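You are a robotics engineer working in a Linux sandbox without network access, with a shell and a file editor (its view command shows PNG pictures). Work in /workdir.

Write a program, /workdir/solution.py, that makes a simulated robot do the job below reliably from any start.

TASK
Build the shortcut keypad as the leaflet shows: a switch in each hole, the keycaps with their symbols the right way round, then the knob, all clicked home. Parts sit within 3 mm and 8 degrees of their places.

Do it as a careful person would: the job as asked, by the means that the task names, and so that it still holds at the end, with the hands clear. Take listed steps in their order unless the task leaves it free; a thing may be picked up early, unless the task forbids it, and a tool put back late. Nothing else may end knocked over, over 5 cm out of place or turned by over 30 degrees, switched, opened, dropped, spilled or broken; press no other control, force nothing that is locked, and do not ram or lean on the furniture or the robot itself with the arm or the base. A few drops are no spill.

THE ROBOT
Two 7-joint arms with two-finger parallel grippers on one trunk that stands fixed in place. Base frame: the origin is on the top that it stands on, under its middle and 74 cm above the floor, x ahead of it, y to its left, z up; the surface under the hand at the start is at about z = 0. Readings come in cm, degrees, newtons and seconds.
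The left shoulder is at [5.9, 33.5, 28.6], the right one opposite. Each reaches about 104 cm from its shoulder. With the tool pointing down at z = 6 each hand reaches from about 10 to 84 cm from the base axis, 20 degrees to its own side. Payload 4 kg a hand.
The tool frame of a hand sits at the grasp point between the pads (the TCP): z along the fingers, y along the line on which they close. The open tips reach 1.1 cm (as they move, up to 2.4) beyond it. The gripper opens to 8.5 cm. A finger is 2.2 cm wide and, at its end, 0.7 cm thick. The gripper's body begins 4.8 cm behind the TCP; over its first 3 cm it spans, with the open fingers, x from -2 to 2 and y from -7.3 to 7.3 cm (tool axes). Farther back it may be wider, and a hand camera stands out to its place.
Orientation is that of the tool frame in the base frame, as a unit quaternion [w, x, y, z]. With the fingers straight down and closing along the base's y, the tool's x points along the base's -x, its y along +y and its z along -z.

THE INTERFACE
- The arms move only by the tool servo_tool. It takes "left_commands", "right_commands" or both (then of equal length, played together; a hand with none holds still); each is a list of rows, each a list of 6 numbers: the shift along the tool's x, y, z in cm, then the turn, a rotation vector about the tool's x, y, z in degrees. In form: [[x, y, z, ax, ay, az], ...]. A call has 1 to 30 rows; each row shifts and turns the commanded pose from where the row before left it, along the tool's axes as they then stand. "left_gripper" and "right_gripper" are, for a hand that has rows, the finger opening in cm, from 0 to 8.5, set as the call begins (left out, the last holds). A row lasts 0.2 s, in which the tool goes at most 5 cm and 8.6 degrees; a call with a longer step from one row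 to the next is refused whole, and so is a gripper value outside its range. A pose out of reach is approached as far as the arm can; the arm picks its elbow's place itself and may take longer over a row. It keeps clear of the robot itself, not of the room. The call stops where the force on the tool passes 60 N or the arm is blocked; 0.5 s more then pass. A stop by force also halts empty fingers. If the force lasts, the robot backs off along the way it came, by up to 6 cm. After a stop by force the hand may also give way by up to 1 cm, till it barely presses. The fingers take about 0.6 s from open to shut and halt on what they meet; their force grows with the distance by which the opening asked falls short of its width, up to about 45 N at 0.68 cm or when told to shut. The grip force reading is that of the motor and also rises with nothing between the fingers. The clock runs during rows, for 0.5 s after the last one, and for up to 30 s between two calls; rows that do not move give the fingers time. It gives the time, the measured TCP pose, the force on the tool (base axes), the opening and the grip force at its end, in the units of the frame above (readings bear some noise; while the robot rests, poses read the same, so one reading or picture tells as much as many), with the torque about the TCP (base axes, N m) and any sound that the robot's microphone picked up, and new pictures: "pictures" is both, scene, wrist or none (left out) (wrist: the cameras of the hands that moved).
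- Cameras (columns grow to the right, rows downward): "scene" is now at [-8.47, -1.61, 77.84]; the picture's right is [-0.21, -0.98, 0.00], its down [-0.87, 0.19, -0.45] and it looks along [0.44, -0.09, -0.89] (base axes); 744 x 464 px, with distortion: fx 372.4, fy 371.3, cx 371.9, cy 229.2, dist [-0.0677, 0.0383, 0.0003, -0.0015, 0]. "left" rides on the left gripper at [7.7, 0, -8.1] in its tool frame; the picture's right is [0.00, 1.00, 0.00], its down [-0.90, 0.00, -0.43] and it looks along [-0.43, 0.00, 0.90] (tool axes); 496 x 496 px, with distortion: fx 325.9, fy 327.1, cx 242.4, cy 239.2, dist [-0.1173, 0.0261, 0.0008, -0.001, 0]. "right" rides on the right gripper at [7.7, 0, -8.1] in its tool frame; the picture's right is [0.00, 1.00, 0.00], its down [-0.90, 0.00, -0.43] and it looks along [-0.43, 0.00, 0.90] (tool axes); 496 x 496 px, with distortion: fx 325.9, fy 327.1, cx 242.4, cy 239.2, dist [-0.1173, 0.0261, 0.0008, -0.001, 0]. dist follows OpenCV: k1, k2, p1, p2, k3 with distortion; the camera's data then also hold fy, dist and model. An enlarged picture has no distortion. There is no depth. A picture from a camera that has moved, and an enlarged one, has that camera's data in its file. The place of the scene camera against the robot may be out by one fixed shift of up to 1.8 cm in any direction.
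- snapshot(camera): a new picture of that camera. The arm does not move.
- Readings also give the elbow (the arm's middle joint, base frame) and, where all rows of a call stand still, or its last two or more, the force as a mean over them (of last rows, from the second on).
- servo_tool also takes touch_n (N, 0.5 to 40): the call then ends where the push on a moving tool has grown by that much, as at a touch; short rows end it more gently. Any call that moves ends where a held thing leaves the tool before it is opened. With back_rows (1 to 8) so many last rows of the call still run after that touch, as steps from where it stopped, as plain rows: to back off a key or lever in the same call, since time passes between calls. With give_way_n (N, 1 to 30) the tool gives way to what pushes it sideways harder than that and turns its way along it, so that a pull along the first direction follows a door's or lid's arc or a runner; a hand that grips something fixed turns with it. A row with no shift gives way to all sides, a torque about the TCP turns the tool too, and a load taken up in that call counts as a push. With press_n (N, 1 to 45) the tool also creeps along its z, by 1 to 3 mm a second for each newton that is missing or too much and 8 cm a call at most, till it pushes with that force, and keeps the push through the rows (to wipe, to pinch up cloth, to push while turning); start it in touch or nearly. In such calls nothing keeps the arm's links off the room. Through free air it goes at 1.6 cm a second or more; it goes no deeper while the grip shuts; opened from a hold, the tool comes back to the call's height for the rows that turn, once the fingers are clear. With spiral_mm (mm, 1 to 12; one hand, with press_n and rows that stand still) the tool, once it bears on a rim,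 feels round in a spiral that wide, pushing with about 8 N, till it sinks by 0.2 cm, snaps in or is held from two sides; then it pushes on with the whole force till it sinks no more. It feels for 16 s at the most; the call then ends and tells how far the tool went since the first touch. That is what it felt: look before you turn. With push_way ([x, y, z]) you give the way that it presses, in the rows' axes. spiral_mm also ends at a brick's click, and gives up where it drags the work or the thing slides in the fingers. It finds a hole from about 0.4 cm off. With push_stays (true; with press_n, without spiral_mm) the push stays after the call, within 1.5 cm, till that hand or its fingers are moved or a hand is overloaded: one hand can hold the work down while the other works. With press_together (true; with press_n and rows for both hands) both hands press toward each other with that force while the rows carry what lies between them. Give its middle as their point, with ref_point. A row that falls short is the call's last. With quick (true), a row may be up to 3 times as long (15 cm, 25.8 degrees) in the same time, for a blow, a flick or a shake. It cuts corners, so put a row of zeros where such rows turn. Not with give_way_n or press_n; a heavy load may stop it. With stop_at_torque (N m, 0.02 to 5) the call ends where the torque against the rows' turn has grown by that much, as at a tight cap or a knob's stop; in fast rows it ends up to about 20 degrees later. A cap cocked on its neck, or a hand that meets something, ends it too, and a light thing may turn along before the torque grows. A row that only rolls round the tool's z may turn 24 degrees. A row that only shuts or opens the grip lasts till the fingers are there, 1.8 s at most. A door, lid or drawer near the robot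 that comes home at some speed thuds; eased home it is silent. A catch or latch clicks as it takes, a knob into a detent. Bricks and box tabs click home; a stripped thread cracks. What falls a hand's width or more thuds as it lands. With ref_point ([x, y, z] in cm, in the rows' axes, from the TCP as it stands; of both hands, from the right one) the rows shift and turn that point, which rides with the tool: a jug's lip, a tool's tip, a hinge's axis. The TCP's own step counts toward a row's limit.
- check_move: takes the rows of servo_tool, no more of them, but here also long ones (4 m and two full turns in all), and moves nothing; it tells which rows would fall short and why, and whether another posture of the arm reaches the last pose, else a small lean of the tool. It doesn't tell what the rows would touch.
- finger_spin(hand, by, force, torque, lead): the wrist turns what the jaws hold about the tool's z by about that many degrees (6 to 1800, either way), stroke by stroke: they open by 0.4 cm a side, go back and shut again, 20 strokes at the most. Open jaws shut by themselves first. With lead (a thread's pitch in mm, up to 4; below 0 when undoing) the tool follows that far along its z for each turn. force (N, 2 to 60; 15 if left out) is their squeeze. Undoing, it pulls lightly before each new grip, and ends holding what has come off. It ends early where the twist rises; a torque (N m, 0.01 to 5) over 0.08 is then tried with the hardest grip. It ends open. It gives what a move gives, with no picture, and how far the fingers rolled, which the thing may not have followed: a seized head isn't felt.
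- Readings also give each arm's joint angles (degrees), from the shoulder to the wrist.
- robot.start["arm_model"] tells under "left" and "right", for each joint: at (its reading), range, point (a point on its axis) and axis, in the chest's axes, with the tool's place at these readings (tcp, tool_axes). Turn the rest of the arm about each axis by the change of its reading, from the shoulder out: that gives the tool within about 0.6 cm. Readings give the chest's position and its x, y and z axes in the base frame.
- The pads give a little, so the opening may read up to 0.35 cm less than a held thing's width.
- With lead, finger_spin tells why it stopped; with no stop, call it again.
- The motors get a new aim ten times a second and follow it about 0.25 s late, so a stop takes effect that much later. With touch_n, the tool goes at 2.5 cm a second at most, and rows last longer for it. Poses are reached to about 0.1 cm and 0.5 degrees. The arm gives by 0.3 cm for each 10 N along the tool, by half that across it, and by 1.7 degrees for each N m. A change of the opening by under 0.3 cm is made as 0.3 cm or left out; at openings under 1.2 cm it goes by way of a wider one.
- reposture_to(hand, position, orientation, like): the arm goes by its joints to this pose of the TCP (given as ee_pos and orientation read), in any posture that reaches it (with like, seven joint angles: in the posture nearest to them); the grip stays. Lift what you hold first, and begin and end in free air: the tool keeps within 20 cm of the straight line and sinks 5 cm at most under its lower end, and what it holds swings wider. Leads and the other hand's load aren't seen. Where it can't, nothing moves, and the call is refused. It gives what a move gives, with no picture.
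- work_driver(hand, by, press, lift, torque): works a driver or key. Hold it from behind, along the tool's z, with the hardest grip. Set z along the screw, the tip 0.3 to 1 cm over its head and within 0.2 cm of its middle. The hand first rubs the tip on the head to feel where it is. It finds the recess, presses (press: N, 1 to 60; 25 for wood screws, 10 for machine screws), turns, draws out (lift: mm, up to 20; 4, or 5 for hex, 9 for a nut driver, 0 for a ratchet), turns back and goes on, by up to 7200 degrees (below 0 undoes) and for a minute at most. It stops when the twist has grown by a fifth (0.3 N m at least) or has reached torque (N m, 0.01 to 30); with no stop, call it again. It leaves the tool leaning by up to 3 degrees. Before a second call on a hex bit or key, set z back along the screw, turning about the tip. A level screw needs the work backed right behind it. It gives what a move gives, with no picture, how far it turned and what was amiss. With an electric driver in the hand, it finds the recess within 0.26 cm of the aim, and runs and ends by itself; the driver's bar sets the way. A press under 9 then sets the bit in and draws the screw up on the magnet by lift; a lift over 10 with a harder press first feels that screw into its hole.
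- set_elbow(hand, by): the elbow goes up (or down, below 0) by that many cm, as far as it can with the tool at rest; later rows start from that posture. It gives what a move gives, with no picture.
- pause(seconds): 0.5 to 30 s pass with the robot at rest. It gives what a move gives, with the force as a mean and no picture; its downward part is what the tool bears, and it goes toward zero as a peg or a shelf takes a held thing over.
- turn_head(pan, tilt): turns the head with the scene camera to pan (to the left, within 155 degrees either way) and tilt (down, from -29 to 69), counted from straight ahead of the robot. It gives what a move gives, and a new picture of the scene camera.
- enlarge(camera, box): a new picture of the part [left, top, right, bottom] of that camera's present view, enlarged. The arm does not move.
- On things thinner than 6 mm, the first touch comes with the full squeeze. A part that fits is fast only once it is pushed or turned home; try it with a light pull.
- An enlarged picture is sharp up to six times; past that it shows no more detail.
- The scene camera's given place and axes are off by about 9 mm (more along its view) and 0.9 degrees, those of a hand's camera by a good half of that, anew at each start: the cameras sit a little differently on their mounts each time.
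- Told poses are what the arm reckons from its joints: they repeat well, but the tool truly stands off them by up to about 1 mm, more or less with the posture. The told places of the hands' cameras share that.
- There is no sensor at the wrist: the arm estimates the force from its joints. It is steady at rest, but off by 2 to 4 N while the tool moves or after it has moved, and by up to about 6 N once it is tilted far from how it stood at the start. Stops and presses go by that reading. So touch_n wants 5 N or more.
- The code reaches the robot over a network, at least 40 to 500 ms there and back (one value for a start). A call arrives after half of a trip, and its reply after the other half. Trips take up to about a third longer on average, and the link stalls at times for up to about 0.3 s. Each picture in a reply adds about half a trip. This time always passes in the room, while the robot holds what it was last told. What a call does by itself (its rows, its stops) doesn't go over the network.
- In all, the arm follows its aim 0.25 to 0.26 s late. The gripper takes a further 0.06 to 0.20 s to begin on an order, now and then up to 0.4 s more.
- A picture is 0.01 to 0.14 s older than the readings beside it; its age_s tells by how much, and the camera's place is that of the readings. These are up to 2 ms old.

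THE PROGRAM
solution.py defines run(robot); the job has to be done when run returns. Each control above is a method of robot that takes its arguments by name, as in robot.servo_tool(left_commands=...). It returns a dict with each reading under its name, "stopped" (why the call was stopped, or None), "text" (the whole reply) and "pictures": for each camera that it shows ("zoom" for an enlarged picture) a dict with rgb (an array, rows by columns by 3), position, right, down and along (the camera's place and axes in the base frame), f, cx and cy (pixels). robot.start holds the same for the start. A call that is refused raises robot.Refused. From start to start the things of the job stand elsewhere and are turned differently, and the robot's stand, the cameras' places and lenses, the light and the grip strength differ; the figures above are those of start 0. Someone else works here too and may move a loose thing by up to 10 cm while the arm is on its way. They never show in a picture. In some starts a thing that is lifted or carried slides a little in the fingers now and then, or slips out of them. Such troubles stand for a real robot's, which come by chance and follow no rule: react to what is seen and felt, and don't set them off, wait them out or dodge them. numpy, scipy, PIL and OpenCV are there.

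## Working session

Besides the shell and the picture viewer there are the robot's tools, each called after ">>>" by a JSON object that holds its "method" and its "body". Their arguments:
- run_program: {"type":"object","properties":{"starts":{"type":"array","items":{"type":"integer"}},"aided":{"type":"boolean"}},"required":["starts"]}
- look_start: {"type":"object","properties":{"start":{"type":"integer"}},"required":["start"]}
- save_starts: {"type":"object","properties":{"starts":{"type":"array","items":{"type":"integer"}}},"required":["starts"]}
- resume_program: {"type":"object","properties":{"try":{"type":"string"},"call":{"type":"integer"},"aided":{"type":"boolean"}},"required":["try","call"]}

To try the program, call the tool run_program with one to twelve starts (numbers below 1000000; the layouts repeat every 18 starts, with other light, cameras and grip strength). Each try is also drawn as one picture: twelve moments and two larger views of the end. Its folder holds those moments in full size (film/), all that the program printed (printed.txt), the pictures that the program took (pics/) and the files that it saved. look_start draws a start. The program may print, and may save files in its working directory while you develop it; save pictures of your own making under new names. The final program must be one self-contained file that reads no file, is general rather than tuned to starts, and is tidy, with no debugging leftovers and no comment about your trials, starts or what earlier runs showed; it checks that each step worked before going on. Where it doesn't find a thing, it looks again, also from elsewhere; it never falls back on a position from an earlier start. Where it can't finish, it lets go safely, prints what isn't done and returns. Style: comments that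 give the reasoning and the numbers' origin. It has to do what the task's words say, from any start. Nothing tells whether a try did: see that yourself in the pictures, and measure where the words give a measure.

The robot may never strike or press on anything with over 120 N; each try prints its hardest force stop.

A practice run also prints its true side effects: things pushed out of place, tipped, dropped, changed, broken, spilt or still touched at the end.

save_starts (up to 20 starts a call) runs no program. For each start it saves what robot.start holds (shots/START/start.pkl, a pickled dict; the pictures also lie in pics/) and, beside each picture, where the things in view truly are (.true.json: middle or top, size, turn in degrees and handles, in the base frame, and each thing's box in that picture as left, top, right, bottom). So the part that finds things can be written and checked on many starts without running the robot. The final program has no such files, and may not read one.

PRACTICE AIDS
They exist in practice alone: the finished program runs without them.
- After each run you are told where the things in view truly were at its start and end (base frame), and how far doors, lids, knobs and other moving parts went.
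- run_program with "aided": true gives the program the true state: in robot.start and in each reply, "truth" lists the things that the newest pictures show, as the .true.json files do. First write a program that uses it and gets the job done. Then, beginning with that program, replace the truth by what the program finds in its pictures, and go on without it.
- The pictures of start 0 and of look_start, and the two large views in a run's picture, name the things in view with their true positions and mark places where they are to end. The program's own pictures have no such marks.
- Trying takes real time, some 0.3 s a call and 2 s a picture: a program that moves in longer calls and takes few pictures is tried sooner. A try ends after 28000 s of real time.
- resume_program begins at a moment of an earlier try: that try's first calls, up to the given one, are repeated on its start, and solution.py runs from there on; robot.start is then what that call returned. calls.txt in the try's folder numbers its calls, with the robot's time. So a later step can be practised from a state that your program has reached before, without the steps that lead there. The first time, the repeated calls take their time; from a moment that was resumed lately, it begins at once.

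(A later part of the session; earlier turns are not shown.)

```bash
cd /workdir && cat src/10_head.py src/20_shapes.py
```

```text
"""Builds the shortcut keypad: nine switches, then nine keycaps, then the knob.

All things are known by their shape, so one small ray caster serves to recognise them, to
fit their edges to a picture and to keep the hands clear of them. The scene camera finds
things roughly; each hand's camera is calibrated on the keypad, and then measures every part
before it is gripped, and the held part and the keypad together before the two are joined.

Lengths are in cm, angles in degrees, forces in N. A pose is a 4 x 4 matrix, in the base frame
unless its name says otherwise.
"""
import contextlib
import copy
import functools
import itertools
from dataclasses import dataclass

import cv2
import numpy as np
from scipy.optimize import least_squares, linear_sum_assignment, minimize
from scipy.spatial.transform import Rotation


# ------------------------------------------------------------------------------------ poses

def frame(position=(0, 0, 0), yaw=0.0, pitch=0.0, roll=0.0):
    """A pose that is turned about z by yaw, then about its own x by roll and y by pitch."""
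    cz, cx, cy = np.cos(np.radians([yaw, roll, pitch]))
    sz, sx, sy = np.sin(np.radians([yaw, roll, pitch]))
    pose = np.eye(4)
    pose[:3, :3] = [[cz * cy - sz * sx * sy, -sz * cx, cz * sy + sz * sx * cy],
                    [sz * cy + cz * sx * sy, cz * cx, sz * sy - cz * sx * cy],
                    [-cx * sy, sx, cx * cy]]
    pose[:3, 3] = position
    return pose


def angles_of(pose):
    """The yaw, pitch and roll that frame() takes."""
    return np.degrees([np.arctan2(-pose[0, 1], pose[1, 1]), np.arctan2(-pose[2, 0], pose[2, 2]),
                       np.arcsin(np.clip(pose[2, 1], -1, 1))])


def yaw_of(pose):
    return angles_of(pose)[0]


def nudge(change):
    """The pose for six numbers: x, y, z, yaw, pitch, roll."""
    return frame(change[:3], *change[3:6])


def shifted(pose, shift):
    return frame(shift) @ pose


def raised(pose, by):
    return shifted(pose, (0, 0, by))


def inverse(pose):
    back = np.eye(4)
    back[:3, :3] = pose[:3, :3].T
    back[:3, 3] = -pose[:3, :3].T @ pose[:3, 3]
    return back


def apply(pose, points):
    return np.asarray(points, float) @ pose[:3, :3].T + pose[:3, 3]


def unit(vectors):
    return vectors / (np.linalg.norm(vectors, axis=-1, keepdims=True) + 1e-12)


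def wrap(angle, period=360.0):
    return (angle + period / 2) % period - period / 2


def apart(one, other):
    """The distance of two poses, as seen from above."""
    return float(np.linalg.norm(one[:2, 3] - other[:2, 3]))


def turn_between(one, other):
    """The rotation vector, in the axes of one, that turns it into the other."""
    return Rotation.from_matrix(one[:3, :3].T @ other[:3, :3]).as_rotvec(degrees=True)


def tilt_of(pose):
    return float(np.degrees(np.arccos(np.clip(pose[2, 2], -1, 1))))


# ----------------------------------------------------------------------------------- shapes

class Solid:
    """A convex solid of one colour, lofted through rings: (anticlockwise outline, height)."""

    def __init__(self, colour, *rings):
        self.colour = np.array(colour, float) * np.ones(3)
        loops = np.array([np.c_[outline, np.full(len(outline), z)] for outline, z in rings])
        onward = np.roll(loops, -1, axis=1)
        sides = unit(np.cross(onward[:-1] - loops[:-1], loops[1:] - loops[:-1])).reshape(-1, 3)
        self.normals = np.vstack([[0, 0, -1], [0, 0, 1], sides])
        self.corners = loops.reshape(-1, 3)
        self.offsets = (self.corners @ self.normals.T).max(axis=0)
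        around = np.stack([loops, onward], axis=2)
        upward = np.stack([loops[:-1], loops[1:]], axis=2)
        printed = rings[-1][1] - rings[0][1] < 0.02
        self.edges = around[-1] if printed else np.vstack([*around, *upward])

    def moved(self, shift):
        other = copy.copy(self)
        other.corners, other.edges = self.corners + shift, self.edges + shift
        other.offsets = self.offsets + self.normals @ shift
        return other

    def distance(self, points):
        """A lower bound of the distance of each point; below zero inside."""
        return (points @ self.normals.T - self.offsets).max(axis=-1)


def rectangle(x0, x1, y0, y1):
    (x0, x1), (y0, y1) = sorted((x0, x1)), sorted((y0, y1))
    return np.array([[x0, y0], [x1, y0], [x1, y1], [x0, y1]], float)


def oblong(half_x, half_y):
    return rectangle(-half_x, half_x, -half_y, half_y)


def square(half):
    return oblong(half, half)


def disc(radius, sides=24):
    angle = np.arange(sides) * 2 * np.pi / sides
    return radius * np.c_[np.cos(angle), np.sin(angle)]


def prism(colour, outline, bottom, top):
    return Solid(colour, (outline, bottom), (outline, top))


def printed_on(colour, outline, height):
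    return prism(colour, np.array(outline, float), height, height + 0.003)


def edge_points(shape, spacing, ends=False):
    """Points along all edges of a shape (a list of solids), and the edge's direction at each."""
    points, directions = [], []
    for start, end in np.vstack([solid.edges for solid in shape]):
        count = int(np.linalg.norm(end - start) / spacing + 0.5)
        at = np.linspace(0, 1, count + 2) if ends else (np.arange(count) + 0.5) / max(count, 1)
        points.append(start + at[:, None] * (end - start))
        directions.append(np.tile(unit(end - start), (len(at), 1)))
    return np.vstack(points), np.vstack(directions)


def cast(bodies, eye, targets):
    """What the rays from the eye through the targets meet first among bodies: (shape, pose).

    Gives for each ray the index of the body (-1 for none), its colour and normal there, and
    the distance as a share of that to the target.
    """
    rays = targets - eye
    nearness = np.zeros(len(rays))
    which = np.full(len(rays), -1)
    colour, normal = np.zeros((2, len(rays), 3))
    for index, (shape, pose) in enumerate(bodies):
        origin = apply(inverse(pose), eye)
        local = (rays @ pose[:3, :3]).T
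        for solid in shape:
            room = solid.offsets - solid.normals @ origin
            facing = np.flatnonzero(room < 0)
            if len(facing) in (0, len(room)):
                continue
            # One over the distance at which each ray crosses each face's plane.
            crossing = (solid.normals / (room[:, None] + 1e-12)) @ local
            entry = crossing[facing].min(axis=0)
            hit = np.flatnonzero(entry > np.maximum(crossing[room >= 0].max(axis=0), nearness))
            face = facing[crossing[facing][:, hit].argmin(axis=0)]
            nearness[hit], which[hit], colour[hit] = entry[hit], index, solid.colour
            normal[hit] = solid.normals[face] @ pose[:3, :3].T
    return which, colour, normal, 1 / np.maximum(nearness, 1e-6)


# ------------------------------------------------------------------------------- the things
# Sizes were measured in enlarged pictures from several sides, to about 0.01 cm. Colours are
# relative to the white of the symbols. Each part stands on z = 0 of its own frame.

WHITE, BLACK, STEM_RED = 0.97, 0.2, (0.78, 0.26, 0.25)
PLATE_GREY = np.array([0.73, 0.76, 0.78])


@dataclass(eq=False)
class Kind:
    """A kind of part."""
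    name: str
    shape: list
    symmetry: int       # in so many turns about its axis it looks the same
    width: float        # between the pads
    height: float
    grip: float         # height of the fingertips, so that the pads lie on its straight sides
    grip_range: tuple   # heights of the fingertips with which it can still be put in
    meets: float        # height of its foot over the plate where it meets its hole or post
    seat: float         # and where it is home
    rests: tuple        # other tilts at which it can lie on a flat top


def keycap(name, colour, symmetry, *symbol, ink=WHITE):
    """The symbol is drawn as it stands on the finished keypad, seen from above."""
    shape = [Solid(colour, (square(0.9), 0), (square(0.9), 0.4), (square(0.748), 1.265))]
    shape += [printed_on(ink, outline, 1.265) for outline in symbol]
    shape += [printed_on(0.6 * np.array(colour), square(0.25), -0.003)]
    return Kind(name + " keycap", shape, symmetry, width=1.8, height=1.265, grip=0.08,
                grip_range=(-0.55, 0.5), meets=1.03, seat=0.66, rests=(100, 180))


ARROW = (np.array([[-0.47, -0.025], [0.47, -0.025], [0, 0.49]]),
         rectangle(-0.15, 0.15, -0.46, -0.02))
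CAPS = [
    keycap("red", (0.73, 0.21, 0.20), 4, disc(0.4)),
    keycap("green", (0.26, 0.53, 0.30), 1, [[-0.305, -0.43], [0.44, 0], [-0.305, 0.43]]),
    keycap("yellow", (0.95, 0.82, 0.20), 2, rectangle(-0.34, -0.1, -0.39, 0.39),
           rectangle(0.1, 0.34, -0.39, 0.39), ink=BLACK),
    keycap("black", (BLACK,) * 3, 4, square(0.35)),
    keycap("blue", (0.21, 0.37, 0.68), 1, *ARROW),
    keycap("white", (WHITE,) * 3, 2, oblong(0.43, 0.122), ink=BLACK),
    keycap("orange", (0.91, 0.49, 0.20), 4, oblong(0.435, 0.125), oblong(0.125, 0.435)),
    keycap("purple", (0.41, 0.29, 0.59), 4, disc(0.49, 4)),
    keycap("teal", (0.21, 0.54, 0.56), 1, *[-outline for outline in ARROW]),
]
# The pads' flat faces begin 0.12 cm above the fingertips. A switch is gripped between its
# flange and its sloping top, from which a hard grip would squeeze it out.
SWITCH = Kind("switch", [
    Solid(0.24, (square(0.63), 0), (square(0.7), 0.08), (square(0.7), 0.5)),
    prism(0.24, square(0.78), 0.5, 0.59),
    Solid(WHITE, (square(0.724), 0.59), (square(0.724), 0.88), (square(0.594), 1.14)),
    printed_on(STEM_RED, square(0.354), 1.14),
    prism(STEM_RED, oblong(0.204, 0.069), 1.14, 1.534),
    prism(STEM_RED, oblong(0.069, 0.204), 1.14, 1.534),
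], 4, width=1.45, height=1.53, grip=0.58, grip_range=(0.45, 0.95), meets=0.0, seat=-0.5,
    rests=(79, 99, 137, 180))
KNOB = Kind("knob", [
    Solid(BLACK, (disc(1.0), 0), (disc(1.0), 1.6), (disc(0.9), 1.7)),
    printed_on((0.77, 0.81, 0.83), disc(0.8), 1.7),
    printed_on(0.1, disc(0.31, 12), -0.003),
], 360, width=2.0, height=1.7, grip=0.45, grip_range=(-0.2, 1.3), meets=1.3, seat=0.3,
    rests=(90, 180))
KINDS = [SWITCH, *CAPS, KNOB]

# The keypad's frame lies in the middle of its plate, x to the right and y up as in the
# leaflet's view "from above", which has the row of five on top and the knob below right.
PLATE_HEIGHT = 1.6
PLATE_HALF = (7.2, 4.2)
HOLES = [(2.4 * column, 1.7) for column in range(-2, 3)]
HOLES += [(2.4 * column, -1.7) for column in range(-2, 2)]
SHAFT = (5.3, -1.7)
SCREWS = square(1) * (6.6, 3.6)
CASE = prism(0.3, oblong(7.1, 4.1), -PLATE_HEIGHT, -0.55)
PLATE = [prism(PLATE_GREY, oblong(*PLATE_HALF), -0.55, 0),
         *[printed_on(0.28, disc(0.215, 12) + screw, 0) for screw in SCREWS]]
PLATE_FITTINGS = [*[printed_on((0.18, 0.31, 0.25), square(0.75) + hole, 0) for hole in HOLES],
                  prism(0.7, disc(0.55, 6) + SHAFT, 0, 0.3),
                  prism(0.7, disc(0.3, 12) + SHAFT, 0.3, 1.3)]
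# The leaflet's steps in their order: the switches of the row of five and of the row of four,
# the keycaps in reading order, the knob.
STEPS = [(SWITCH, hole) for hole in HOLES] + list(zip(CAPS, HOLES)) + [(KNOB, SHAFT)]

# The leaflet, an A3 sheet, leans back on its stand. Its frame lies in the middle of its lower
# edge, x along that edge and y up the sheet.
SHEET_WIDTH, SHEET_HEIGHT, SHEET_LEAN = 42.0, 29.7, 30.0


def leaflet_print():
    """The leaflet's light and dark in cells of 0.25 cm: title, numbers and ten drawings."""
    marks = [(1.0, 12.3, 0.5, 2.6, 0.55)]
    spans = [(8.9, 13.1)] * 4 + [(9.5, 15.9)] + [(20.8, 28.4)] * 3 + [(21.0, 25.4)] * 2
    greys = [0.45, 0.75, 0.75, 0.75, 0.72, 0.72, 0.7, 0.7, 0.5, 0.5]
    for panel, (span, grey) in enumerate(zip(spans, greys)):
        left, top = 0.7 + 8.15 * (panel % 5), 3.0 + 13.3 * (panel // 5)
        marks.append((left + 0.4, left + 7.7, *span, grey))
        if panel < 8:
            marks.append((left, left + 1.4, top, top + 2.4, 0.4))
            marks.append((left + 4.8, left + 7.7, top, top + 2.4, 0.7))
    sheet = np.ones((int(4 * SHEET_HEIGHT), int(4 * SHEET_WIDTH)), np.float32)
    for *box, grey in marks:
        left, right, top, bottom = (round(4 * value) for value in box)
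        sheet[top:bottom, left:right] = grey
    return sheet


def fingertip(gap):
    """How far the tips reach beyond the TCP at an opening; found by touching the bench."""
    return float(np.interp(gap, (0, 2.0, 2.6, 3.5, 6.0, 8.5), (2.34, 2.34, 2.32, 2.24, 1.85, 1.1)))


def finger_shape(gap):
    """Pads, finger joints and links in the tool frame, as the hand's camera shows them."""
    tip, shape = fingertip(gap), []
    for side in (-1, 1):
        def ring(half_x, inner, outer, z):
            return rectangle(-half_x, half_x, side * inner, side * outer), z
        pad = gap / 2 + 0.02
        shape += [prism(BLACK, ring(1.12, pad, pad + 0.75, 0)[0], tip - 3.9, tip),
                  Solid(BLACK, ring(0.8, pad + 0.1, pad + 2.3, tip - 3.9),
                        ring(0.8, pad + 0.1, pad + 1.4, tip - 1.2)),
                  Solid(BLACK, ring(2.0, 0.3, 7.3, -8.0), ring(2.0, pad * 0.5, pad + 4.6, -4.0),
                        ring(2.0, pad, pad + 2.9, tip - 3.6))]
    return shape


# The gripper's body, the wrist and the camera, in the tool frame. The wrist is 9.2 cm thick.
WRIST_SHAPE = [prism(WHITE, disc(4.7, 12), -36, -8), prism(BLACK, oblong(3.0, 4.3), -8, -4.8),
               prism(WHITE, rectangle(0, 9.7, -4.6, 4.6), -18, -7.2)]
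```

```bash
cd /workdir && cat src/40_arm.py
```

```text
# ------------------------------------------------------------------------------------- arms

class Trouble(Exception):
    """A move or a check did not go as planned."""


class Stuck(Exception):
    """The job cannot go on."""


STILL = [0.0] * 6
# Lengths from the arm model: shoulder to elbow, elbow to wrist, wrist to TCP.
UPPER_ARM, FOREARM, HAND = 42.0, 31.4, 31.0


def tool_pose(position, yaw, tilt=0.0):
    """Fingers down; a tilt swings them toward the side of the camera."""
    return frame(position, yaw, 180 + tilt)


def glide(start, goal, step, bend):
    """Poses from one station to another, at most step cm and bend degrees apart.

    A station is the six numbers of nudge(). Its yaw is not wrapped, so it tells which way round
    the wrist has to turn.
    """
    change = goal - start
    count = int(max(np.linalg.norm(change[:3]) / step, np.linalg.norm(change[3:]) / bend)) + 1
    return [nudge(start + change * share) for share in np.linspace(0, 1, count + 1)]


def rows_along(poses):
    return [np.r_[apply(inverse(one), other[:3, 3]), turn_between(one, other)].tolist()
            for one, other in zip(poses, poses[1:])]


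class Arm:
    """One arm with its hand and camera. Its heights count from the bench once it has felt it."""

    def __init__(self, robot, name):
        self.robot, self.name = robot, name
        self.readings = dict(robot.start)
        model = robot.start["arm_model"][name]
        self.shoulder = np.add(model["point"][1], robot.start["chest position"])
        self.last_joint_sense = np.sign(np.dot(model["axis"][6], -np.array(model["tool_axes"][2])))
        self.camera = Camera(robot, name)
        self.asked = self.gap   # the opening that the fingers were last told
        self.load = None        # the kind of part in the fingers, and its pose in the tool frame
        self.clicked = False    # whether a click has been heard since this was last reset
        # The camera rides on the hand, so its first picture shows where a held part will be.
        self.guide = View(robot.start["pictures"][name], self.camera)
        self.held_in_guide = apply(self.pose, (0, 0, 2))
        self.tcp_in_camera = apply(inverse(self.guide.told), self.pose[:3, 3])

    def reading(self, name):
        return self.readings[f"{self.name}_{name}"]

    @property
    def pose(self):
        pose = raised(frame(self.reading("ee_pos")), -self.camera.zero)
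        pose[:3, :3] = Rotation.from_quat(np.roll(self.reading("orientation"), -1)).as_matrix()
        return pose

    @property
    def gap(self):
        return self.reading("finger_gap")

    @property
    def holding(self):
        return self.gap > self.asked + 0.15

    def view(self, enlarged=False):
        """A view from the hand's camera; enlarged, it shows what is between the fingertips."""
        self.readings.update(self.robot.pause(seconds=0.5))     # the arm settles after a move
        view = self.camera.close_up(self.guide, self.held_in_guide, 2.6) if enlarged else self.camera.view()
        # The told places of camera and tool differ by a shift of about 0.1 cm that does not turn
        # with the hand, so the camera's place is reckoned from the tool's.
        view.told[:3, 3] = self.pose[:3, 3] - view.told[:3, :3] @ self.tcp_in_camera
        view = view.remounted(self.camera.mount)
        view.blockers = [(finger_shape(self.gap), self.pose)]
        if self.load and not enlarged:
            view.blockers.append((self.load[0].shape, self.pose @ self.load[1]))
        return view

    def bearing(self, pose):
        x, y, _ = apply(pose, (0, 0, -HAND)) - self.shoulder
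        return float(np.degrees(np.arctan2(y, x)))

    def station(self, pose, yaw_near=None):
        """With the elbow up, the last joint is mid-range when the camera is on the side away
        from the shoulder; the yaw is counted within half a turn of that."""
        if yaw_near is None:
            yaw_near = self.bearing(pose) + 180
        middle = np.array([yaw_near, 180, 0])
        return np.r_[pose[:3, 3], middle + wrap(angles_of(pose) - middle)]

    def here(self):
        pose, last_joint = self.pose, self.reading("joint angles")[6]
        return self.station(pose, self.bearing(pose) + 180 + self.last_joint_sense * last_joint)

    def elbow_for(self, pose):
        """The highest place of the elbow for that pose of the tool."""
        span = apply(pose, (0, 0, -HAND)) - self.shoulder
        length, along = np.linalg.norm(span), unit(span)
        foot = min((UPPER_ARM ** 2 - FOREARM ** 2 + length ** 2) / (2 * length), UPPER_ARM)
        upward = unit(np.array([0, 0, 1]) - along * along[2])
        return self.shoulder + foot * along + np.sqrt(UPPER_ARM ** 2 - foot ** 2) * upward

    def strain(self, pose):
        """A cost that grows toward the ends of the arm's reach and of the last joint's range,
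        and toward the robot's mast and shoulders."""
        wrist = apply(pose, (0, 0, -HAND))
        span = np.linalg.norm(wrist - self.shoulder)
        wound = abs(wrap(yaw_of(pose) - self.bearing(pose) - 180))
        if not 25.5 < span < UPPER_ARM + FOREARM - 0.8 or wound > 172:
            return np.inf
        return 15 * max(span - 67, 30 - span, 0) + 4 * max(wound - 135, 0) + 20 * max(18 - wrist[0], 0)

    def check(self, way):
        """What the robot says to going from here through all these stations."""
        poses = [self.pose]
        for start, goal in zip([self.here(), *way], way):
            poses += glide(start, goal, 40, 90)[1:]
        try:
            text = self.robot.check_move(**{self.name + "_commands": rows_along(poses)})["text"]
        except self.robot.Refused:
            note("check refused", len(poses))  #dbg
            return "The way is so long that rows would fall short."
        if "fall short" in text: note("   check", self.name, np.round(way).astype(int)[:, :5].tolist(), text[28:170].replace("\n", " "), level=2)  #dbg
        return text

    def servo(self, rows, gap=None, **options):
        options[self.name + "_commands"] = rows
        if gap is not None:
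            self.asked = options[self.name + "_gripper"] = float(gap)
        try:
            reply = self.robot.servo_tool(**options)
        except self.robot.Refused as refusal:
            raise Trouble(f"the {self.name} arm refused a move: {refusal}") from refusal
        self.readings.update(reply)
        self.clicked |= any(sound in str(reply.get("heard")) for sound in ("snap", "click"))
        if reply.get("heard"): note("   heard", reply.get("heard"))  #dbg
        if reply["stopped"] and "touch_n" not in options: note("   STOP", reply["stopped"], self.pose)  #dbg
        if "left the tool" in str(reply["stopped"]):
            raise Trouble(f"the part has slipped out of the {self.name} hand")
        return reply

    def move(self, goal, gap=None):
        """Goes straight to a station through free air; rows are kept under 5 cm and 8.6 degrees."""
        for _ in range(4):
            rows = rows_along(glide(self.here(), goal, 4.5, 8))
            stopped = self.servo(rows[:29] + [STILL], gap)["stopped"]
            if stopped:
                raise Trouble(f"the {self.name} arm was stopped: {stopped}")
            miss = self.here() - goal
            if np.linalg.norm(miss[:3]) < 0.4 and np.abs(miss[3:]).max() < 2:
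                return
            if len(rows) < 30: note("   move missed by", miss.round(2), self.reading("force"))  #dbg
            if np.linalg.norm(self.reading("force")) > 15:
                break
        raise Trouble(f"the {self.name} arm does not reach its goal")

    def move_near(self, pose, gap=None):
        self.move(self.station(pose, self.here()[3]), gap)

    def follow(self, way, gap=None):
        """Turning or tilting the hand swings the elbow out and down, toward whatever stands
        beside the bench. So that is done in legs, and the elbow is raised after each."""
        for goal in way:
            start = self.here()
            legs = int((np.abs(goal - start)[3:5] / (70, 20)).max()) + 1
            for station in np.linspace(start, goal, legs + 1)[1:]:
                self.move(station, gap)
                elbow = self.reading("elbow")
                sunk = self.elbow_for(self.pose)[2] - elbow[2]
                if abs(elbow[1]) > 48: note("   wide elbow", elbow, round(float(sunk), 1))  #dbg
                if sunk > (2 if abs(elbow[1]) > 45 else 4):
                    self.readings.update(self.robot.set_elbow(hand=self.name, by=float(sunk - 0.5)))
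                    note("   elbow", round(float(sunk), 1), round(float(self.elbow_for(self.pose)[2] - self.reading("elbow")[2]), 1), (self.here() - station).round(2), level=2)  #dbg

    def settle(self, pose, within):
        """Mends a small error sideways. The joints stick and then overshoot by about 0.05 cm,
        so each move takes only a little over half of it."""
        for _ in range(5):
            miss = (self.pose - pose)[:2, 3]
            note("   settle", (self.pose - pose)[:3, 3].round(2), turn_between(pose, self.pose).round(1), level=2)  #dbg
            if np.linalg.norm(miss) < within:
                return
            self.shift((*(-0.55 * miss), 0))

    def shift(self, by):
        self.servo([[*(np.asarray(by) @ self.pose[:3, :3]).tolist(), 0.0, 0.0, 0.0], STILL])

    def creep(self, way, force, briskly=0.0, slowly=0.0):
        """Goes that way, so many cm briskly and then slowly, till the push has grown by the force;
        gives whether it has. A stop takes 0.25 s, which adds 20 N at 0.45 cm a row and 4 N at 0.1 cm."""
        rows, way = [], np.asarray(way) @ self.pose[:3, :3]
        for length, step in ((briskly, 0.45), (slowly, 0.1)):
            count = int(np.ceil(length / step))
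            rows += [[*(length / count * way).tolist(), 0.0, 0.0, 0.0] for _ in range(count)]
        for done in range(0, len(rows), 30):
            stopped = self.servo(rows[done:done + 30], touch_n=force)["stopped"]
            note("   sink", force, round(float(self.pose[2, 3]), 2), self.reading("force"), str(stopped)[:70], level=2)  #dbg
            if stopped:
                return True
        return False

    def sink(self, force, briskly=0.0, slowly=0.0):
        return self.creep((0, 0, -1), force, briskly, slowly)

    def feel_round(self):
        """Slides the held part over a rim in a spiral, till it drops in."""
        self.servo([STILL] * 3, press_n=8, spiral_mm=4, push_way=(-self.pose[2, :3]).tolist())

    def set_gap(self, gap):
        if self.servo([STILL] * 3, gap)["stopped"]:
            raise Trouble(f"the {self.name} fingers were stopped")

    def squeeze(self, width):
        """Grips with about 20 N. Told to go only a little past the part's width, the fingers slow
        down before they meet it and cannot shoot it away."""
        self.set_gap(width - 0.33)
```

```bash
cd /workdir && cat src/50_job.py
```

```text
# ------------------------------------------------------------------------------ the workplace

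# The leaflet's stand, upright in the frame of the sheet's lower edge.
STAND = [Solid(WHITE, (rectangle(-21.5, 21.5, -0.5, 20), -0.3),
               (rectangle(-21.5, 21.5, 14.8, 20), 26.3))]
BENCH = [prism(WHITE, square(200), -5, 0)]
UNKNOWN_THING = [prism(BLACK, disc(1.2, 12), 0, 1.7)]
KEYPAD_BLOCK = [prism(BLACK, oblong(*PLATE_HALF), -PLATE_HEIGHT, 0),
                prism(BLACK, oblong(6.3, 2.7), 0, 2.0)]
OVERHEAD = 33.0     # TCP height at which the fingertips pass 4 cm over the stand
CARRY = 4.4         # a carried part clears the keys by 0.8 cm, and has no far way to fall
WINDINGS = (0, 70, -70, 130, -130)
LOOSELY = (1, 1, 1, 5, 1, 1)    # the doubt about a pose seen by a camera that is not calibrated


@functools.lru_cache(maxsize=None)
def hand_points(gap):
    return np.vstack([edge_points(finger_shape(gap), 0.5, ends=True)[0],
                      edge_points(WRIST_SHAPE, 2.5, ends=True)[0]])


def room_between(points, bodies):
    return min((solid.distance(apply(inverse(pose), points)).min()
                for shape, pose in bodies for solid in shape), default=np.inf)


class Workplace:
    """What is known about the bench, how it is found out, and how the arms get about."""

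    def __init__(self, robot):
        self.robot = robot
        self.scene = Camera(robot, "scene")
        self.arms = [Arm(robot, "left"), Arm(robot, "right")]
        self.working = None     # the one arm that is not parked
        self.keypad = None
        self.stand = None
        self.margin = 5.0       # kept from the stand; the scene camera starts out up to 4 cm off
        self.loose = []         # the things that lie about
        self.clutter = []       # those that were no parts when nothing had been touched yet
        self.spots = []         # points of the bench that are known to be flat
        self.fitted = []        # the steps that are done

    # Getting about

    def headroom(self, arm, poses, gap):
        """The least distance of hand and forearm from the stand, less the margin."""
        points = []
        for pose in poses:
            forearm = np.linspace(apply(pose, (0, 0, -HAND)), arm.elbow_for(pose), 8)
            points += [apply(pose, hand_points(gap)), forearm - (0, 0, 5)]
        return room_between(np.vstack(points), [(STAND, self.stand)]) - self.margin

    def routes(self, arm, start, goal, gap):
        """Ways between two stations that keep off the stand, the plainest first."""
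        def via(place, height):
            at = [np.r_[place, height, station[3], 180, 0] for station in (start, goal)]
            return [[(at[0] + at[1]) / 2, goal], [*at, goal]]

        low = max(min(start[2], goal[2]), CARRY + 2.6)
        over = [np.r_[end[:2], max(OVERHEAD, end[2]), end[3:]] for end in (start, goal)]
        in_the_open = (32, 0)
        least = min(0, self.headroom(arm, [nudge(start)], gap))
        for way in ([goal], *via(self.keypad[:2, 3], low), *via(in_the_open, low), [*over, goal],
                    *via(in_the_open, OVERHEAD)):
            poses = [pose for leg in zip([start, *way], way) for pose in glide(*leg, 3, 15)[1:]]
            if self.headroom(arm, poses, gap) >= least:
                yield way

    def engage(self, arm):
        if self.working is not arm:
            self.park()

    def way_to(self, arm, pose, gap, then=()):
        """A way to the pose that the arm can follow and go on from, or None."""
        if arm.strain(pose) == np.inf:
            return None
        self.engage(arm)
        for way in itertools.islice(self.routes(arm, arm.here(), arm.station(pose), gap), 4):
            verdict = arm.check([*way, *then])
            if "fall short" not in verdict:
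                return way
            if "no clear posture" in verdict:
                break
        return None

    def travel(self, arm, pose, gap=None):
        """Takes the arm to the pose, with the other one parked; False if there is no way."""
        way = self.way_to(arm, pose, round(arm.gap, 1) if gap is None else gap)
        note("  travel", arm.name, pose, None if way is None else len(way), arm.reading("joint angles"), level=2)  #dbg
        if way is not None:
            self.working = arm
            arm.follow(way, gap)
        return way is not None

    def hover(self, arm, point, wound, gap):
        """Goes there, fingers down, with the last joint about so far from mid-range."""
        yaw = arm.bearing(tool_pose(point, 0)) + 180 + wound
        return self.travel(arm, tool_pose(point, yaw), gap)

    def hover_anyhow(self, arm, point, gap):
        return any(self.hover(arm, point, wound, gap) for wound in WINDINGS)

    def parking_pose(self, arm):
        """Ahead of the shoulder and higher than the stand, where the arm hides nothing."""
        return tool_pose((45, np.sign(arm.shoulder[1]) * 43, 38), 180)

    def park(self):
        arm = self.working
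        if arm is not None:
            if not self.travel(arm, self.parking_pose(arm), 3.0):
                raise Trouble(f"the {arm.name} arm finds no way back")
            self.working = None

    # Getting to know the cameras

    def prepare(self):
        for arm in self.arms:
            # The hands may start next to the stand, so they first go straight up.
            arm.move_near(raised(arm.pose, 38 - arm.pose[2, 3]))
            arm.follow([arm.station(self.parking_pose(arm))])
        if not any(self.get_bearings() for _ in range(4)):
            raise Stuck("the cameras get no good view of the keypad")
        self.survey(next(self.scene_views()))
        self.clutter = [thing for thing in self.loose if thing.kind is None]
        # What lies between the kit's parts is flat bench. Clear of the robot's foot, that is a
        # safe place to put one down.
        kit = [part.middle for part in self.loose if part.kind]
        kit += list(apply(self.keypad, np.c_[square(8), np.zeros(4)]))
        hull = cv2.convexHull(np.float32(kit)[:, :2].copy())
        grid = plane_grid(frame(self.keypad[:3, 3]), 30, 30, 3)[..., :2].reshape(-1, 2)
        self.spots = [spot for spot in grid
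                      if spot[0] > 16 and cv2.pointPolygonTest(hull, spot.tolist(), False) > 0]

    def get_bearings(self):
        """Calibrates all three cameras on the keypad; False if that was moved meanwhile, or if
        the views were poor."""
        self.park()
        if not any(self.first_sight(view) for view in self.scene_views()):
            raise Stuck("the keypad and its leaflet are not to be seen")
        first, head = self.keypad, dict(zip(("pan", "tilt"), self.head))

        def unmoved():
            self.park()
            view = View(self.robot.turn_head(**head)["pictures"]["scene"], self.scene)
            again = find_keypad(view, first[:3, 3], 3, [])
            note("unmoved?", first, again)  #dbg
            same = (again is not None and apart(again, first) < 0.5
                    and abs(wrap(yaw_of(again) - yaw_of(first), 180)) < 2)
            return view if same else None

        if not any(self.glimpse(arm) for arm in self.arms) or not unmoved():
            return False
        # The scene camera's error is common to the keypad and the stand.
        self.stand, self.margin = shifted(self.stand, (self.keypad - first)[:3, 3]), 2.0
        able = [arm for arm in self.arms if self.glimpse(arm) and self.calibrate_hand(arm)]
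        view = unmoved()
        if able and view:
            self.arms = able
            self.calibrate_scene(view, first)
        return bool(able and view)

    def scene_views(self):
        """The bench from the head's usual direction and, if asked for more, from two others."""
        for pan in (0, -25, 25):
            self.head = pan, 58
            yield View(self.robot.turn_head(pan=pan, tilt=58)["pictures"]["scene"], self.scene)

    def first_sight(self, view):
        """Finds keypad and stand with the scene camera as it is told; gives whether it has."""
        seen = find_keypad(view, (42, 0, PLATE_HEIGHT), 36, [], (1, 1, 3, 5, 0, 0), rises=(-3, 0, 3))
        if seen is None:
            return False
        # The camera's height can be off by 5 cm. The keypad's size in the picture tells by how much.
        self.scene.zero += seen[2, 3] - PLATE_HEIGHT
        self.keypad = raised(seen, PLATE_HEIGHT - seen[2, 3])
        self.stand, self.margin = find_leaflet(View(view.picture, self.scene), self.keypad), 5.0
        return self.stand is not None

    def glimpse(self, arm):
        """Finds the keypad with a hand's camera that need not be calibrated yet."""
        if not self.hover_anyhow(arm, raised(self.keypad, 17)[:3, 3], 0.0):
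            return False
        seen = find_keypad(arm.view(), self.keypad[:3, 3], 14, [], LOOSELY)
        if seen is not None:
            self.keypad = frame((*seen[:2, 3], PLATE_HEIGHT), yaw_of(seen))
        return seen is not None

    def calibrate_hand(self, arm):
        """Feels the plate's height, then looks at it from all round; False if out of reach."""
        seen = self.keypad
        if not self.hover_anyhow(arm, raised(seen, 5.5)[:3, 3], 0.0):
            return False
        if not arm.sink(6, briskly=2.2, slowly=2.0) or abs(arm.pose[2, 3] - fingertip(0) - PLATE_HEIGHT) > 0.5:
            arm.move_near(raised(arm.pose, 3.5))
            return False
        arm.camera.zero += arm.pose[2, 3] - fingertip(0) - PLATE_HEIGHT
        arm.move_near(raised(arm.pose, 3.5))
        sightings = []
        # The last joint's angle, and where the plate is in the tool frame: near and far, left and
        # right, and on the camera's side of the fingers. The last two are spares.
        for wound, *place in ((0, 2, 0, 6), (80, 2, 0, 6), (40, 4, 5, 15), (-40, 1, -5, 15),
                              (-80, 2, 0, 6), (-130, 2, 0, 9), (130, 2, 0, 9)):
            yaw = arm.bearing(tool_pose(seen[:3, 3], 0)) + 180 + wound
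            lookout = tool_pose(seen[:3, 3], yaw) @ inverse(frame(place))
            if len(sightings) < 5 and self.travel(arm, lookout, 0.0):
                view = arm.view()
                pose = find_keypad(view, seen[:3, 3], 2, [], LOOSELY)
                if pose is not None and apart(pose, seen) < 2.5:
                    sightings.append((view, pose))
        if len(sightings) < 3:
            return False
        self.keypad, support = calibrate(arm.camera, sightings, seen, (2, 2, 5))
        note("keypad", self.keypad)  #dbg
        return support > 0.7

    def calibrate_scene(self, view, rough):
        """Sets the scene camera by the keypad as the hands know it, then finds the stand anew."""
        close = self.scene.close_up(view, rough[:3, 3], 9)
        pose = fit_keypad(close, rough, [], (1, 1, 2, 3, 1, 1), (12, 6, 3, 1.5))[0]
        calibrate(self.scene, [(close, pose)], self.keypad, (0.02, 0.02, 0.1))
        stand = find_leaflet(View(view.picture, self.scene), self.keypad)
        if stand is not None:
            self.stand, self.margin = stand, 1.2

    # Looking

    def known(self, kind):
        return [part for part in self.loose if part.kind is kind]

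    def big_things(self):
        return [(STAND, self.stand), (keypad_shape(self.fitted), self.keypad)]

    def take_stock(self, view, around, half, tipped=None, expected=False):
        """Replaces what was known within half cm of a point by what the view shows there."""
        view.blockers += self.big_things()
        found = find_parts(view, around, half, tipped, self.clutter, expected)
        self.loose = found + [
            old for old in self.loose
            if all(np.linalg.norm(old.middle - new.middle) > 1.6 for new in found)
            and not (np.abs(old.middle - around)[:2].max() < half - 0.5 and in_sight(view, old.middle))]
        return found

    def survey(self, view, tipped=None):
        """Goes through the bench round the keypad in tiles that are enlarged about 3.5 times."""
        for x, y in itertools.product((13, 42, 71), (-31, 0, 31)):
            middle = np.array([x, y, 0.8])
            self.take_stock(self.scene.close_up(view, middle, 16.5), middle, 16, tipped)
        note("survey", [(p.kind.name[:3], p.middle[:2].round().astype(int).tolist(), round(p.score, 2), round(tilt_of(p.pose))) for p in self.loose if p.kind])  #dbg

    def look_closer(self, part):
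        """Measures a part with a hand's camera, from as near as a hand gets."""
        inward = unit(self.keypad[:2, 3] - part.middle[:2])
        for back, arm, wound in itertools.product((4, 10, 16), self.arms, WINDINGS):
            if self.hover(arm, (*(part.middle[:2] + back * inward), 14), wound, 6.0):
                view = arm.view()
                if in_sight(view, part.middle):
                    self.take_stock(view, part.middle, 6, part.kind, expected=True)
                    return

    def refit_keypad(self, arm):
        """Measures the keypad with the hand's camera; gives the view, or None if it is gone."""
        view = arm.view()
        pose = measure_keypad(view, self.keypad, self.fitted)
        if pose is None:
            rough = find_keypad(view, self.keypad[:3, 3], 12, self.fitted, yaw=yaw_of(self.keypad))
            pose = None if rough is None else measure_keypad(view, rough, self.fitted)
            note("  keypad found", pose)  #dbg
        if pose is None:
            return None
        self.keypad = pose
        return view

    def keypad_views(self):
        """Views of the keypad, each with its arm: from where the hand is, then from all round."""
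        arm = self.working
        if arm is not None and apart(arm.pose, self.keypad) < 9:
            view = self.refit_keypad(arm)
            if view is not None:
                yield arm, view
        for turn in (90, 270, 0, 180):
            lookout = self.keypad @ tool_pose((0, 0, 0), turn) @ frame((-3.5, 0, -12))
            arms = sorted(self.arms, key=lambda arm: arm is not self.working)
            arm = next((arm for arm in arms if self.travel(arm, lookout, 3.0)), None)
            view = arm and self.refit_keypad(arm)
            if view is not None:
                yield arm, view
            elif arm is not None:
                self.seek_keypad()

    def seek_keypad(self):
        """After the keypad has been moved: finds it with the scene camera."""
        self.park()
        for view in self.scene_views():
            view.blockers = [(STAND, self.stand)]
            pose = find_keypad(view, self.keypad[:3, 3], 20, self.fitted, yaw=yaw_of(self.keypad))
            if pose is not None:
                self.keypad = pose
                return
        raise Trouble("the keypad is not to be seen")

    def search(self, kind):
        """Looks for a kind of part: with the head from three sides, then with a hand from above."""
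        self.park()
        for view in self.scene_views():
            self.survey(view, kind)
            if self.known(kind):
                return True
        places = plane_grid(frame((*self.keypad[:2, 3], 18)), 36, 36, 18).reshape(-1, 3)
        for place in sorted(places, key=lambda place: np.linalg.norm(place - self.keypad[:3, 3])):
            arms = sorted(self.arms, key=lambda arm: np.linalg.norm(place - arm.shoulder))
            with contextlib.suppress(Trouble):
                arm = next((arm for arm in arms if self.hover(arm, place, 0, 6.0)), None)
                if arm is not None:
                    self.take_stock(arm.view(), apply(arm.pose, (6, 0, 0)), 14, kind)
            if self.known(kind):
                return True
        return False
```

```bash
cd /workdir && sed -n 1,280p src/60_build.py
```

```text
# --------------------------------------------------------------------------------- building

# A part that has entered rests on its catch, 0.15 cm short of home; one that bears on a rim
# is at least 0.35 cm short.
ENTERED = 0.26


@dataclass(eq=False)
class Plan:
    """One carry: home to the keypad, or to a free spot from where the part can be gripped better."""
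    arm: Arm
    part: Part
    grip: np.ndarray        # the tool's pose as it grips
    release: np.ndarray     # and as it lets go
    cost: float
    home: bool = False
    pinch: float = 0.0      # the width of a part that is taken as it lies, not by its flat sides

    @property
    def opening(self):
        return round(self.pinch + 0.6, 1) if self.pinch else self.part.kind.width + 1.0

    @property
    def lookout(self):
        """From 6 cm behind the grip, the part is in the middle of the picture and clear of the tips."""
        swung = tilt_of(self.part.pose) > 10 and not self.pinch
        return (grip_pose(self.part, yaw_of(self.grip), 0) if swung else self.grip) @ frame((0, 0, -6))


def tips_at(place, tilt):
    """The tool's pose with its fingertips at the place. Tilted tips reach 0.55 cm past it, so
    that their low corner gets a hold on the foot of what stands there."""
    past = np.clip(tilt / 36, -0.55, 0.55)
    return tool_pose(np.subtract(place, (past, 0, 0)), 0, tilt) @ frame((0, 0, -fingertip(0)))


def grip_pose(part, yaw, tilt):
    height = part.kind.grip if tilt == 0 else 0.12 + 1.1 * abs(np.sin(np.radians(tilt)))
    return frame((*part.middle[:2], lowest(part.kind.shape, part.pose)), yaw) @ tips_at((0, 0, height), tilt)


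def grips(part, tilts=(0,)):
    """Grips with the pads flat on two sides, each with the tool's tilt for setting the part down.

    A part that has tipped over is swung back by up to 90 degrees. At a tilt of -40 the camera
    is still 1.5 cm over the bench.
    """
    lean = tilt_of(part.pose)
    yaws = yaw_of(part.pose) + np.arange(0, 360, 90 if part.kind.symmetry <= 4 else 30)
    if lean < 10:
        return [(grip_pose(part, yaw, tilt), tilt) for yaw in yaws for tilt in tilts]
    if lean < 165:
        yaws = [np.degrees(np.arctan2(part.pose[1, 2], part.pose[0, 2]))]
    other = min(lean, 90) - 40
    return [(grip_pose(part, yaw + turn, tilt), last)
            for yaw in yaws for turn, tilt, last in ((0, other, -40), (180, -40, other))]


def set_down_pose(kind, held, spot, yaw, tilt):
    """The tool's pose, at that yaw and tilt, with which the held part rests on the spot."""
    tool = tool_pose((0, 0, 0), yaw, tilt)
    middle = apply(tool @ held, (0, 0, kind.height / 2))
    return shifted(tool, (*(spot - middle[:2]), -lowest(kind.shape, tool @ held)))


class Builder(Workplace):
    """Takes the parts to the keypad one by one."""

    def __init__(self, robot):
        super().__init__(robot)
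        self.astray = False     # whether a part has left the bench and may be on the keypad

    # Planning

    def awkwardness(self, arm, pose, part):
        """A cost for having the open hand at that pose; infinite if it would touch something."""
        gap = part.kind.width + 1.0
        cost = arm.strain(pose) + arm.strain(raised(pose, 6)) / 2
        if cost == np.inf:
            return cost
        headroom = self.headroom(arm, [pose, raised(pose, 6)], gap)
        points = apply(pose, hand_points(gap))
        points = points[points[:, 2] < 4.5]
        near = [other for other in self.loose if other is not part and apart(other.pose, pose) < 14]
        room = room_between(points, [(KEYPAD_BLOCK, self.keypad)]
                            + [(other.kind.shape, other.pose) for other in near if other.kind])
        # An unknown thing may be no more than a mark on the mat.
        doubt = room_between(points, [(UNKNOWN_THING, other.pose) for other in near if not other.kind])
        if headroom < 0 or room < -0.1:
            return np.inf
        return cost + 40 * max(3 - headroom, 0) + 400 * max(0.5 - room, 0) + 150 * (doubt < 0)

    def plans_home(self, arm, part, place):
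        """Between the keys there is room only for fingers that close across the rows."""
        kind = part.kind
        for grip, _ in grips(part) if tilt_of(part.pose) < 10 else []:
            cost = self.awkwardness(arm, grip, part)
            for turn in (0, 180) if cost < np.inf else ():
                tips = (*place, kind.seat + kind.grip + fingertip(0))
                release = self.keypad @ tool_pose(tips, turn)
                askew = wrap(yaw_of(part.pose) - yaw_of(grip) + turn, 360 / kind.symmetry)
                if abs(askew) < 1 and self.headroom(arm, [release], kind.width + 1.0) > 0:
                    swing = abs(arm.station(release)[3] - arm.station(grip)[3])
                    yield Plan(arm, part, grip, release, cost + arm.strain(release) + swing / 2, home=True)

    def plans_aside(self, arm, part, place):
        """For a part that lies too far, too near, hemmed in or tipped over."""
        return self.relays(arm, part, place, [
            (grip, tilt, self.awkwardness(arm, grip, part) + 4 * abs(tilt), 0.0)
            for grip, tilt in grips(part, (0, 12, -12, 24, -24, 33, -33, 40, -40, 48))])

    def plans_to_pinch(self, arm, part, place, tilts=(0,)):
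        """For a part that lies on or against something: the tips go as deep as there is room."""
        outline = apply(part.pose, edge_points(part.kind.shape, 0.3, ends=True)[0])
        around = [(BENCH, np.eye(4)), (keypad_shape(self.fitted), self.keypad)] + [
            (other.kind.shape, other.pose) for other in self.loose
            if other.kind and 1 < apart(other.pose, part.pose) < 8]
        heights = np.arange(max(part.middle[2] - 0.6, 0.15), outline[:, 2].max() - 0.4, 0.15)
        pinches = []
        for yaw, tilt in itertools.product(range(0, 360, 15), tilts):
            across = apply(inverse(frame(part.middle, yaw)), outline)[:, 1]
            width = across.max() - across.min()
            points = np.vstack([hand_points(round(width + change, 1)) for change in (0.6, -0.3)])
            points = points[points[:, 2] > -1.5]
            for height, aside in itertools.product(heights, (0, -0.6, 0.6)):
                tips = tips_at((aside, (across.max() + across.min()) / 2, height), tilt)
                grip = frame((*part.middle[:2], 0), yaw) @ tips
                if arm.strain(grip) == np.inf or self.headroom(arm, [grip], 3.0) < 0:
                    break
                if room_between(apply(grip, points), around) > 0.06:
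                    # The narrowest way is the one with the pads flat on the part.
                    poor = 600 * width + 400 * max(height - part.middle[2] + 0.3, 0) + 100 * abs(aside)
                    pinches.append((grip, tilt, poor + arm.strain(grip), width))
                    break
        return self.relays(arm, part, place, pinches)

    def plans_to_reach(self, arm, part, place):
        """For a part that upright fingers cannot reach, nor tilted ones square to its sides."""
        return self.plans_to_pinch(arm, part, place, (20, -20, 35, -35))

    def relays(self, arm, part, place, ways):
        """Plans that put the part down elsewhere, for ways to take it: (grip, tilt, cost, pinch)."""
        spots = self.free_spots(part) or [part.middle[:2]]
        onward = {}
        for grip, tilt, cost, pinch in ways:
            if cost == np.inf:
                continue
            held = inverse(grip) @ part.pose
            for (index, spot), turn in itertools.product(enumerate(spots), range(0, 360, 90)):
                release = set_down_pose(part.kind, held, spot, yaw_of(self.keypad) + turn, tilt)
                after = Part(part.kind, release @ held, part.score)
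                period = 360 // (part.kind.symmetry if tilt_of(after.pose) < 45 else 1)
                key = index, round((yaw_of(after.pose) - yaw_of(self.keypad)) % period / 15)
                if key not in onward:
                    onward[key] = self.cost_from(after, part, place)
                swing = abs(arm.station(release)[3] - arm.station(grip)[3])
                if onward[key] < np.inf:
                    total = cost + onward[key] + self.awkwardness(arm, release, part) + swing / 2
                    yield Plan(arm, part, grip, release, total, pinch=pinch)

    def cost_from(self, after, part, place):
        """What the next grip would cost once the part had been let go like that."""
        if tilt_of(after.pose) > 45:
            return min(self.awkwardness(arm, grip, part) for arm in self.arms for grip, _ in grips(after))
        upright = Part(part.kind, frame((*after.middle[:2], 0), yaw_of(after.pose)), part.score)
        known, self.loose = self.loose, [other for other in self.loose if other is not part]
        costs = [plan.cost for arm in self.arms for plan in self.plans_home(arm, upright, place)]
        self.loose = known
        return min(costs, default=np.inf)

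    def free_spots(self, part=None):
        """Up to ten places near the keypad, and apart from each other, with room for the hand."""
        taken = [other.middle[:2] for other in self.loose if other is not part]
        spots = []
        for spot in sorted(self.spots, key=lambda spot: np.linalg.norm(spot - self.keypad[:2, 3])):
            if (all(np.linalg.norm(spot - other) > 4.5 for other in taken + spots)
                    and room_between([(*spot, 0.5)], [(KEYPAD_BLOCK, self.keypad)]) > 4.5
                    and room_between([(*spot, 0.5)], [(STAND, self.stand)]) > 8):
                spots.append(spot)
        return spots[:10]

    def choose(self, arms, parts, place, planners=None):
        """The cheapest plan that the robot can follow from where it stands, or None."""
        def cost(plan):
            way = plan.arm.station(plan.lookout) - plan.arm.here()
            return (plan.cost + np.linalg.norm(way[:3]) + abs(way[3]) / 4
                    + 100 * (plan.arm is not self.working) + 1000 * max(SURE - plan.part.score, 0))

        def roughly(arm, pose):
            return arm, *np.round(arm.station(pose) / (2, 2, 9, 10, 10, 10))

        for planner in planners or (self.plans_home, self.plans_aside, self.plans_to_pinch,
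                                    self.plans_to_reach):
            plans = [plan for arm in arms for part in parts for plan in planner(arm, part, place)]
            barred = set()      # many plans share a pose that the robot cannot get to
            for plan in sorted((plan for plan in plans if plan.cost < np.inf), key=cost):
                arm, gap = plan.arm, plan.opening
                if len(barred) > 100 or barred & {roughly(arm, plan.grip), roughly(arm, plan.release)}:
                    continue
                lifted, over = (arm.station(raised(pose, CARRY)) for pose in (plan.grip, plan.release))
                down = [lifted, arm.station(plan.grip)]
                carry = next(self.routes(arm, lifted, over, gap), None)
                if carry and self.way_to(arm, plan.lookout, gap,
                                         [*down, lifted, *carry, arm.station(plan.release)]):
                    note("plan", arm.name, plan.part.kind.name, plan.part.pose, "grip", plan.grip, "to", plan.release, "home" if plan.home else "pinch %.2f" % plan.pinch if plan.pinch else "aside", round(plan.cost), "barred", len(barred))  #dbg
                    return plan
                gets_there = self.way_to(arm, plan.lookout, gap, down)
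                barred.add(roughly(arm, plan.release if gets_there else plan.grip))
            note("  no plan by", planner.__name__, len(plans), len(barred))  #dbg
        return None

    # Carrying

    def approach(self, kind, place):
        """Chooses a part, looks at it from close by, and plans again by what is seen there."""
        if not self.known(kind) and not self.search(kind):
            self.astray, self.clutter = True, []
            raise Trouble(f"the {kind.name} is not to be found")
        plan = self.choose(self.arms, self.known(kind), place)
        if plan is None:
            # At the edge of reach, the scene camera's error of 1 cm can rule out every grip.
            self.look_closer(self.known(kind)[0])
            plan = self.choose(self.arms, self.known(kind), place)
        if plan is None:
            self.clutter += self.known(kind)
            self.loose = [part for part in self.loose if part.kind is not kind]
            raise Trouble(f"there is no way to grip the {kind.name} and take it home")
        arm, expected = plan.arm, plan.part
        self.go(arm, plan.lookout, plan.opening)
        self.loose.remove(expected)
        for tipped in (None, kind) if tilt_of(expected.pose) < 10 else (kind,):
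            found = self.take_stock(arm.view(), expected.middle, 11, tipped, expected=True)
            parts = [part for part in found if part.kind is kind and apart(part.pose, expected.pose) < 2.5]
            if parts and parts[0].score > SURE:
                break
        note("  seen", [(p.kind.name[:3], p.middle[:2].round(1).tolist(), round(p.score, 2)) for p in found if p.kind], [p.dbg for p in parts])  #dbg
        if not parts:
            self.clutter.append(expected)
        plan = self.choose([arm], parts, place)
        if plan is None:
            raise Trouble(f"the {kind.name} does not lie as expected")
        return plan

    def go(self, arm, pose, gap=None):
        if not self.travel(arm, pose, gap):
            raise Trouble(f"the {arm.name} arm finds no way")

    def pick(self, plan):
        arm, part = plan.arm, plan.part
        self.go(arm, raised(plan.grip, CARRY), plan.opening)
        arm.settle(plan.grip, 0.15)
        self.astray |= bool(plan.pinch)
        held = inverse(self.pinch(plan) if plan.pinch else self.grip(plan)) @ part.pose
        note("  gripped", arm.pose, arm.gap, arm.reading("grip_force"), arm.reading("force"))  #dbg
        if not arm.holding:
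            raise Trouble(f"the fingers did not get the {part.kind.name}")
        arm.load, self.astray = (part.kind, held), True
        self.loose = [other for other in self.loose if other is not part]
        arm.move_near(raised(arm.pose, CARRY))

    @staticmethod
    def grip(plan):
        """Feels the bench beside the part, to grip at the right height to 0.05 cm. Gives the
        tool's pose with its height counted from there."""
        arm, kind = plan.arm, plan.part.kind
        clearance = lowest(finger_shape(plan.opening), plan.grip)
        expected = plan.grip[2, 3] - clearance
        arm.sink(7, briskly=arm.pose[2, 3] - expected - 0.6, slowly=1.2)
        bench = arm.pose[2, 3]
        note("  bench", round(float(bench - expected), 2))  #dbg
        if bench - expected > 0.3:
            raise Trouble("the fingers met something on the way down")
        arm.shift((0, 0, clearance))
        if abs(bench + clearance - arm.pose[2, 3]) > 0.06:
            arm.shift((0, 0, 0.55 * (bench + clearance - arm.pose[2, 3])))
        arm.squeeze(kind.width)
        if arm.gap > kind.width + 0.25:
            raise Trouble(f"the {kind.name} is askew between the fingers")
        return raised(arm.pose, expected - bench)
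```

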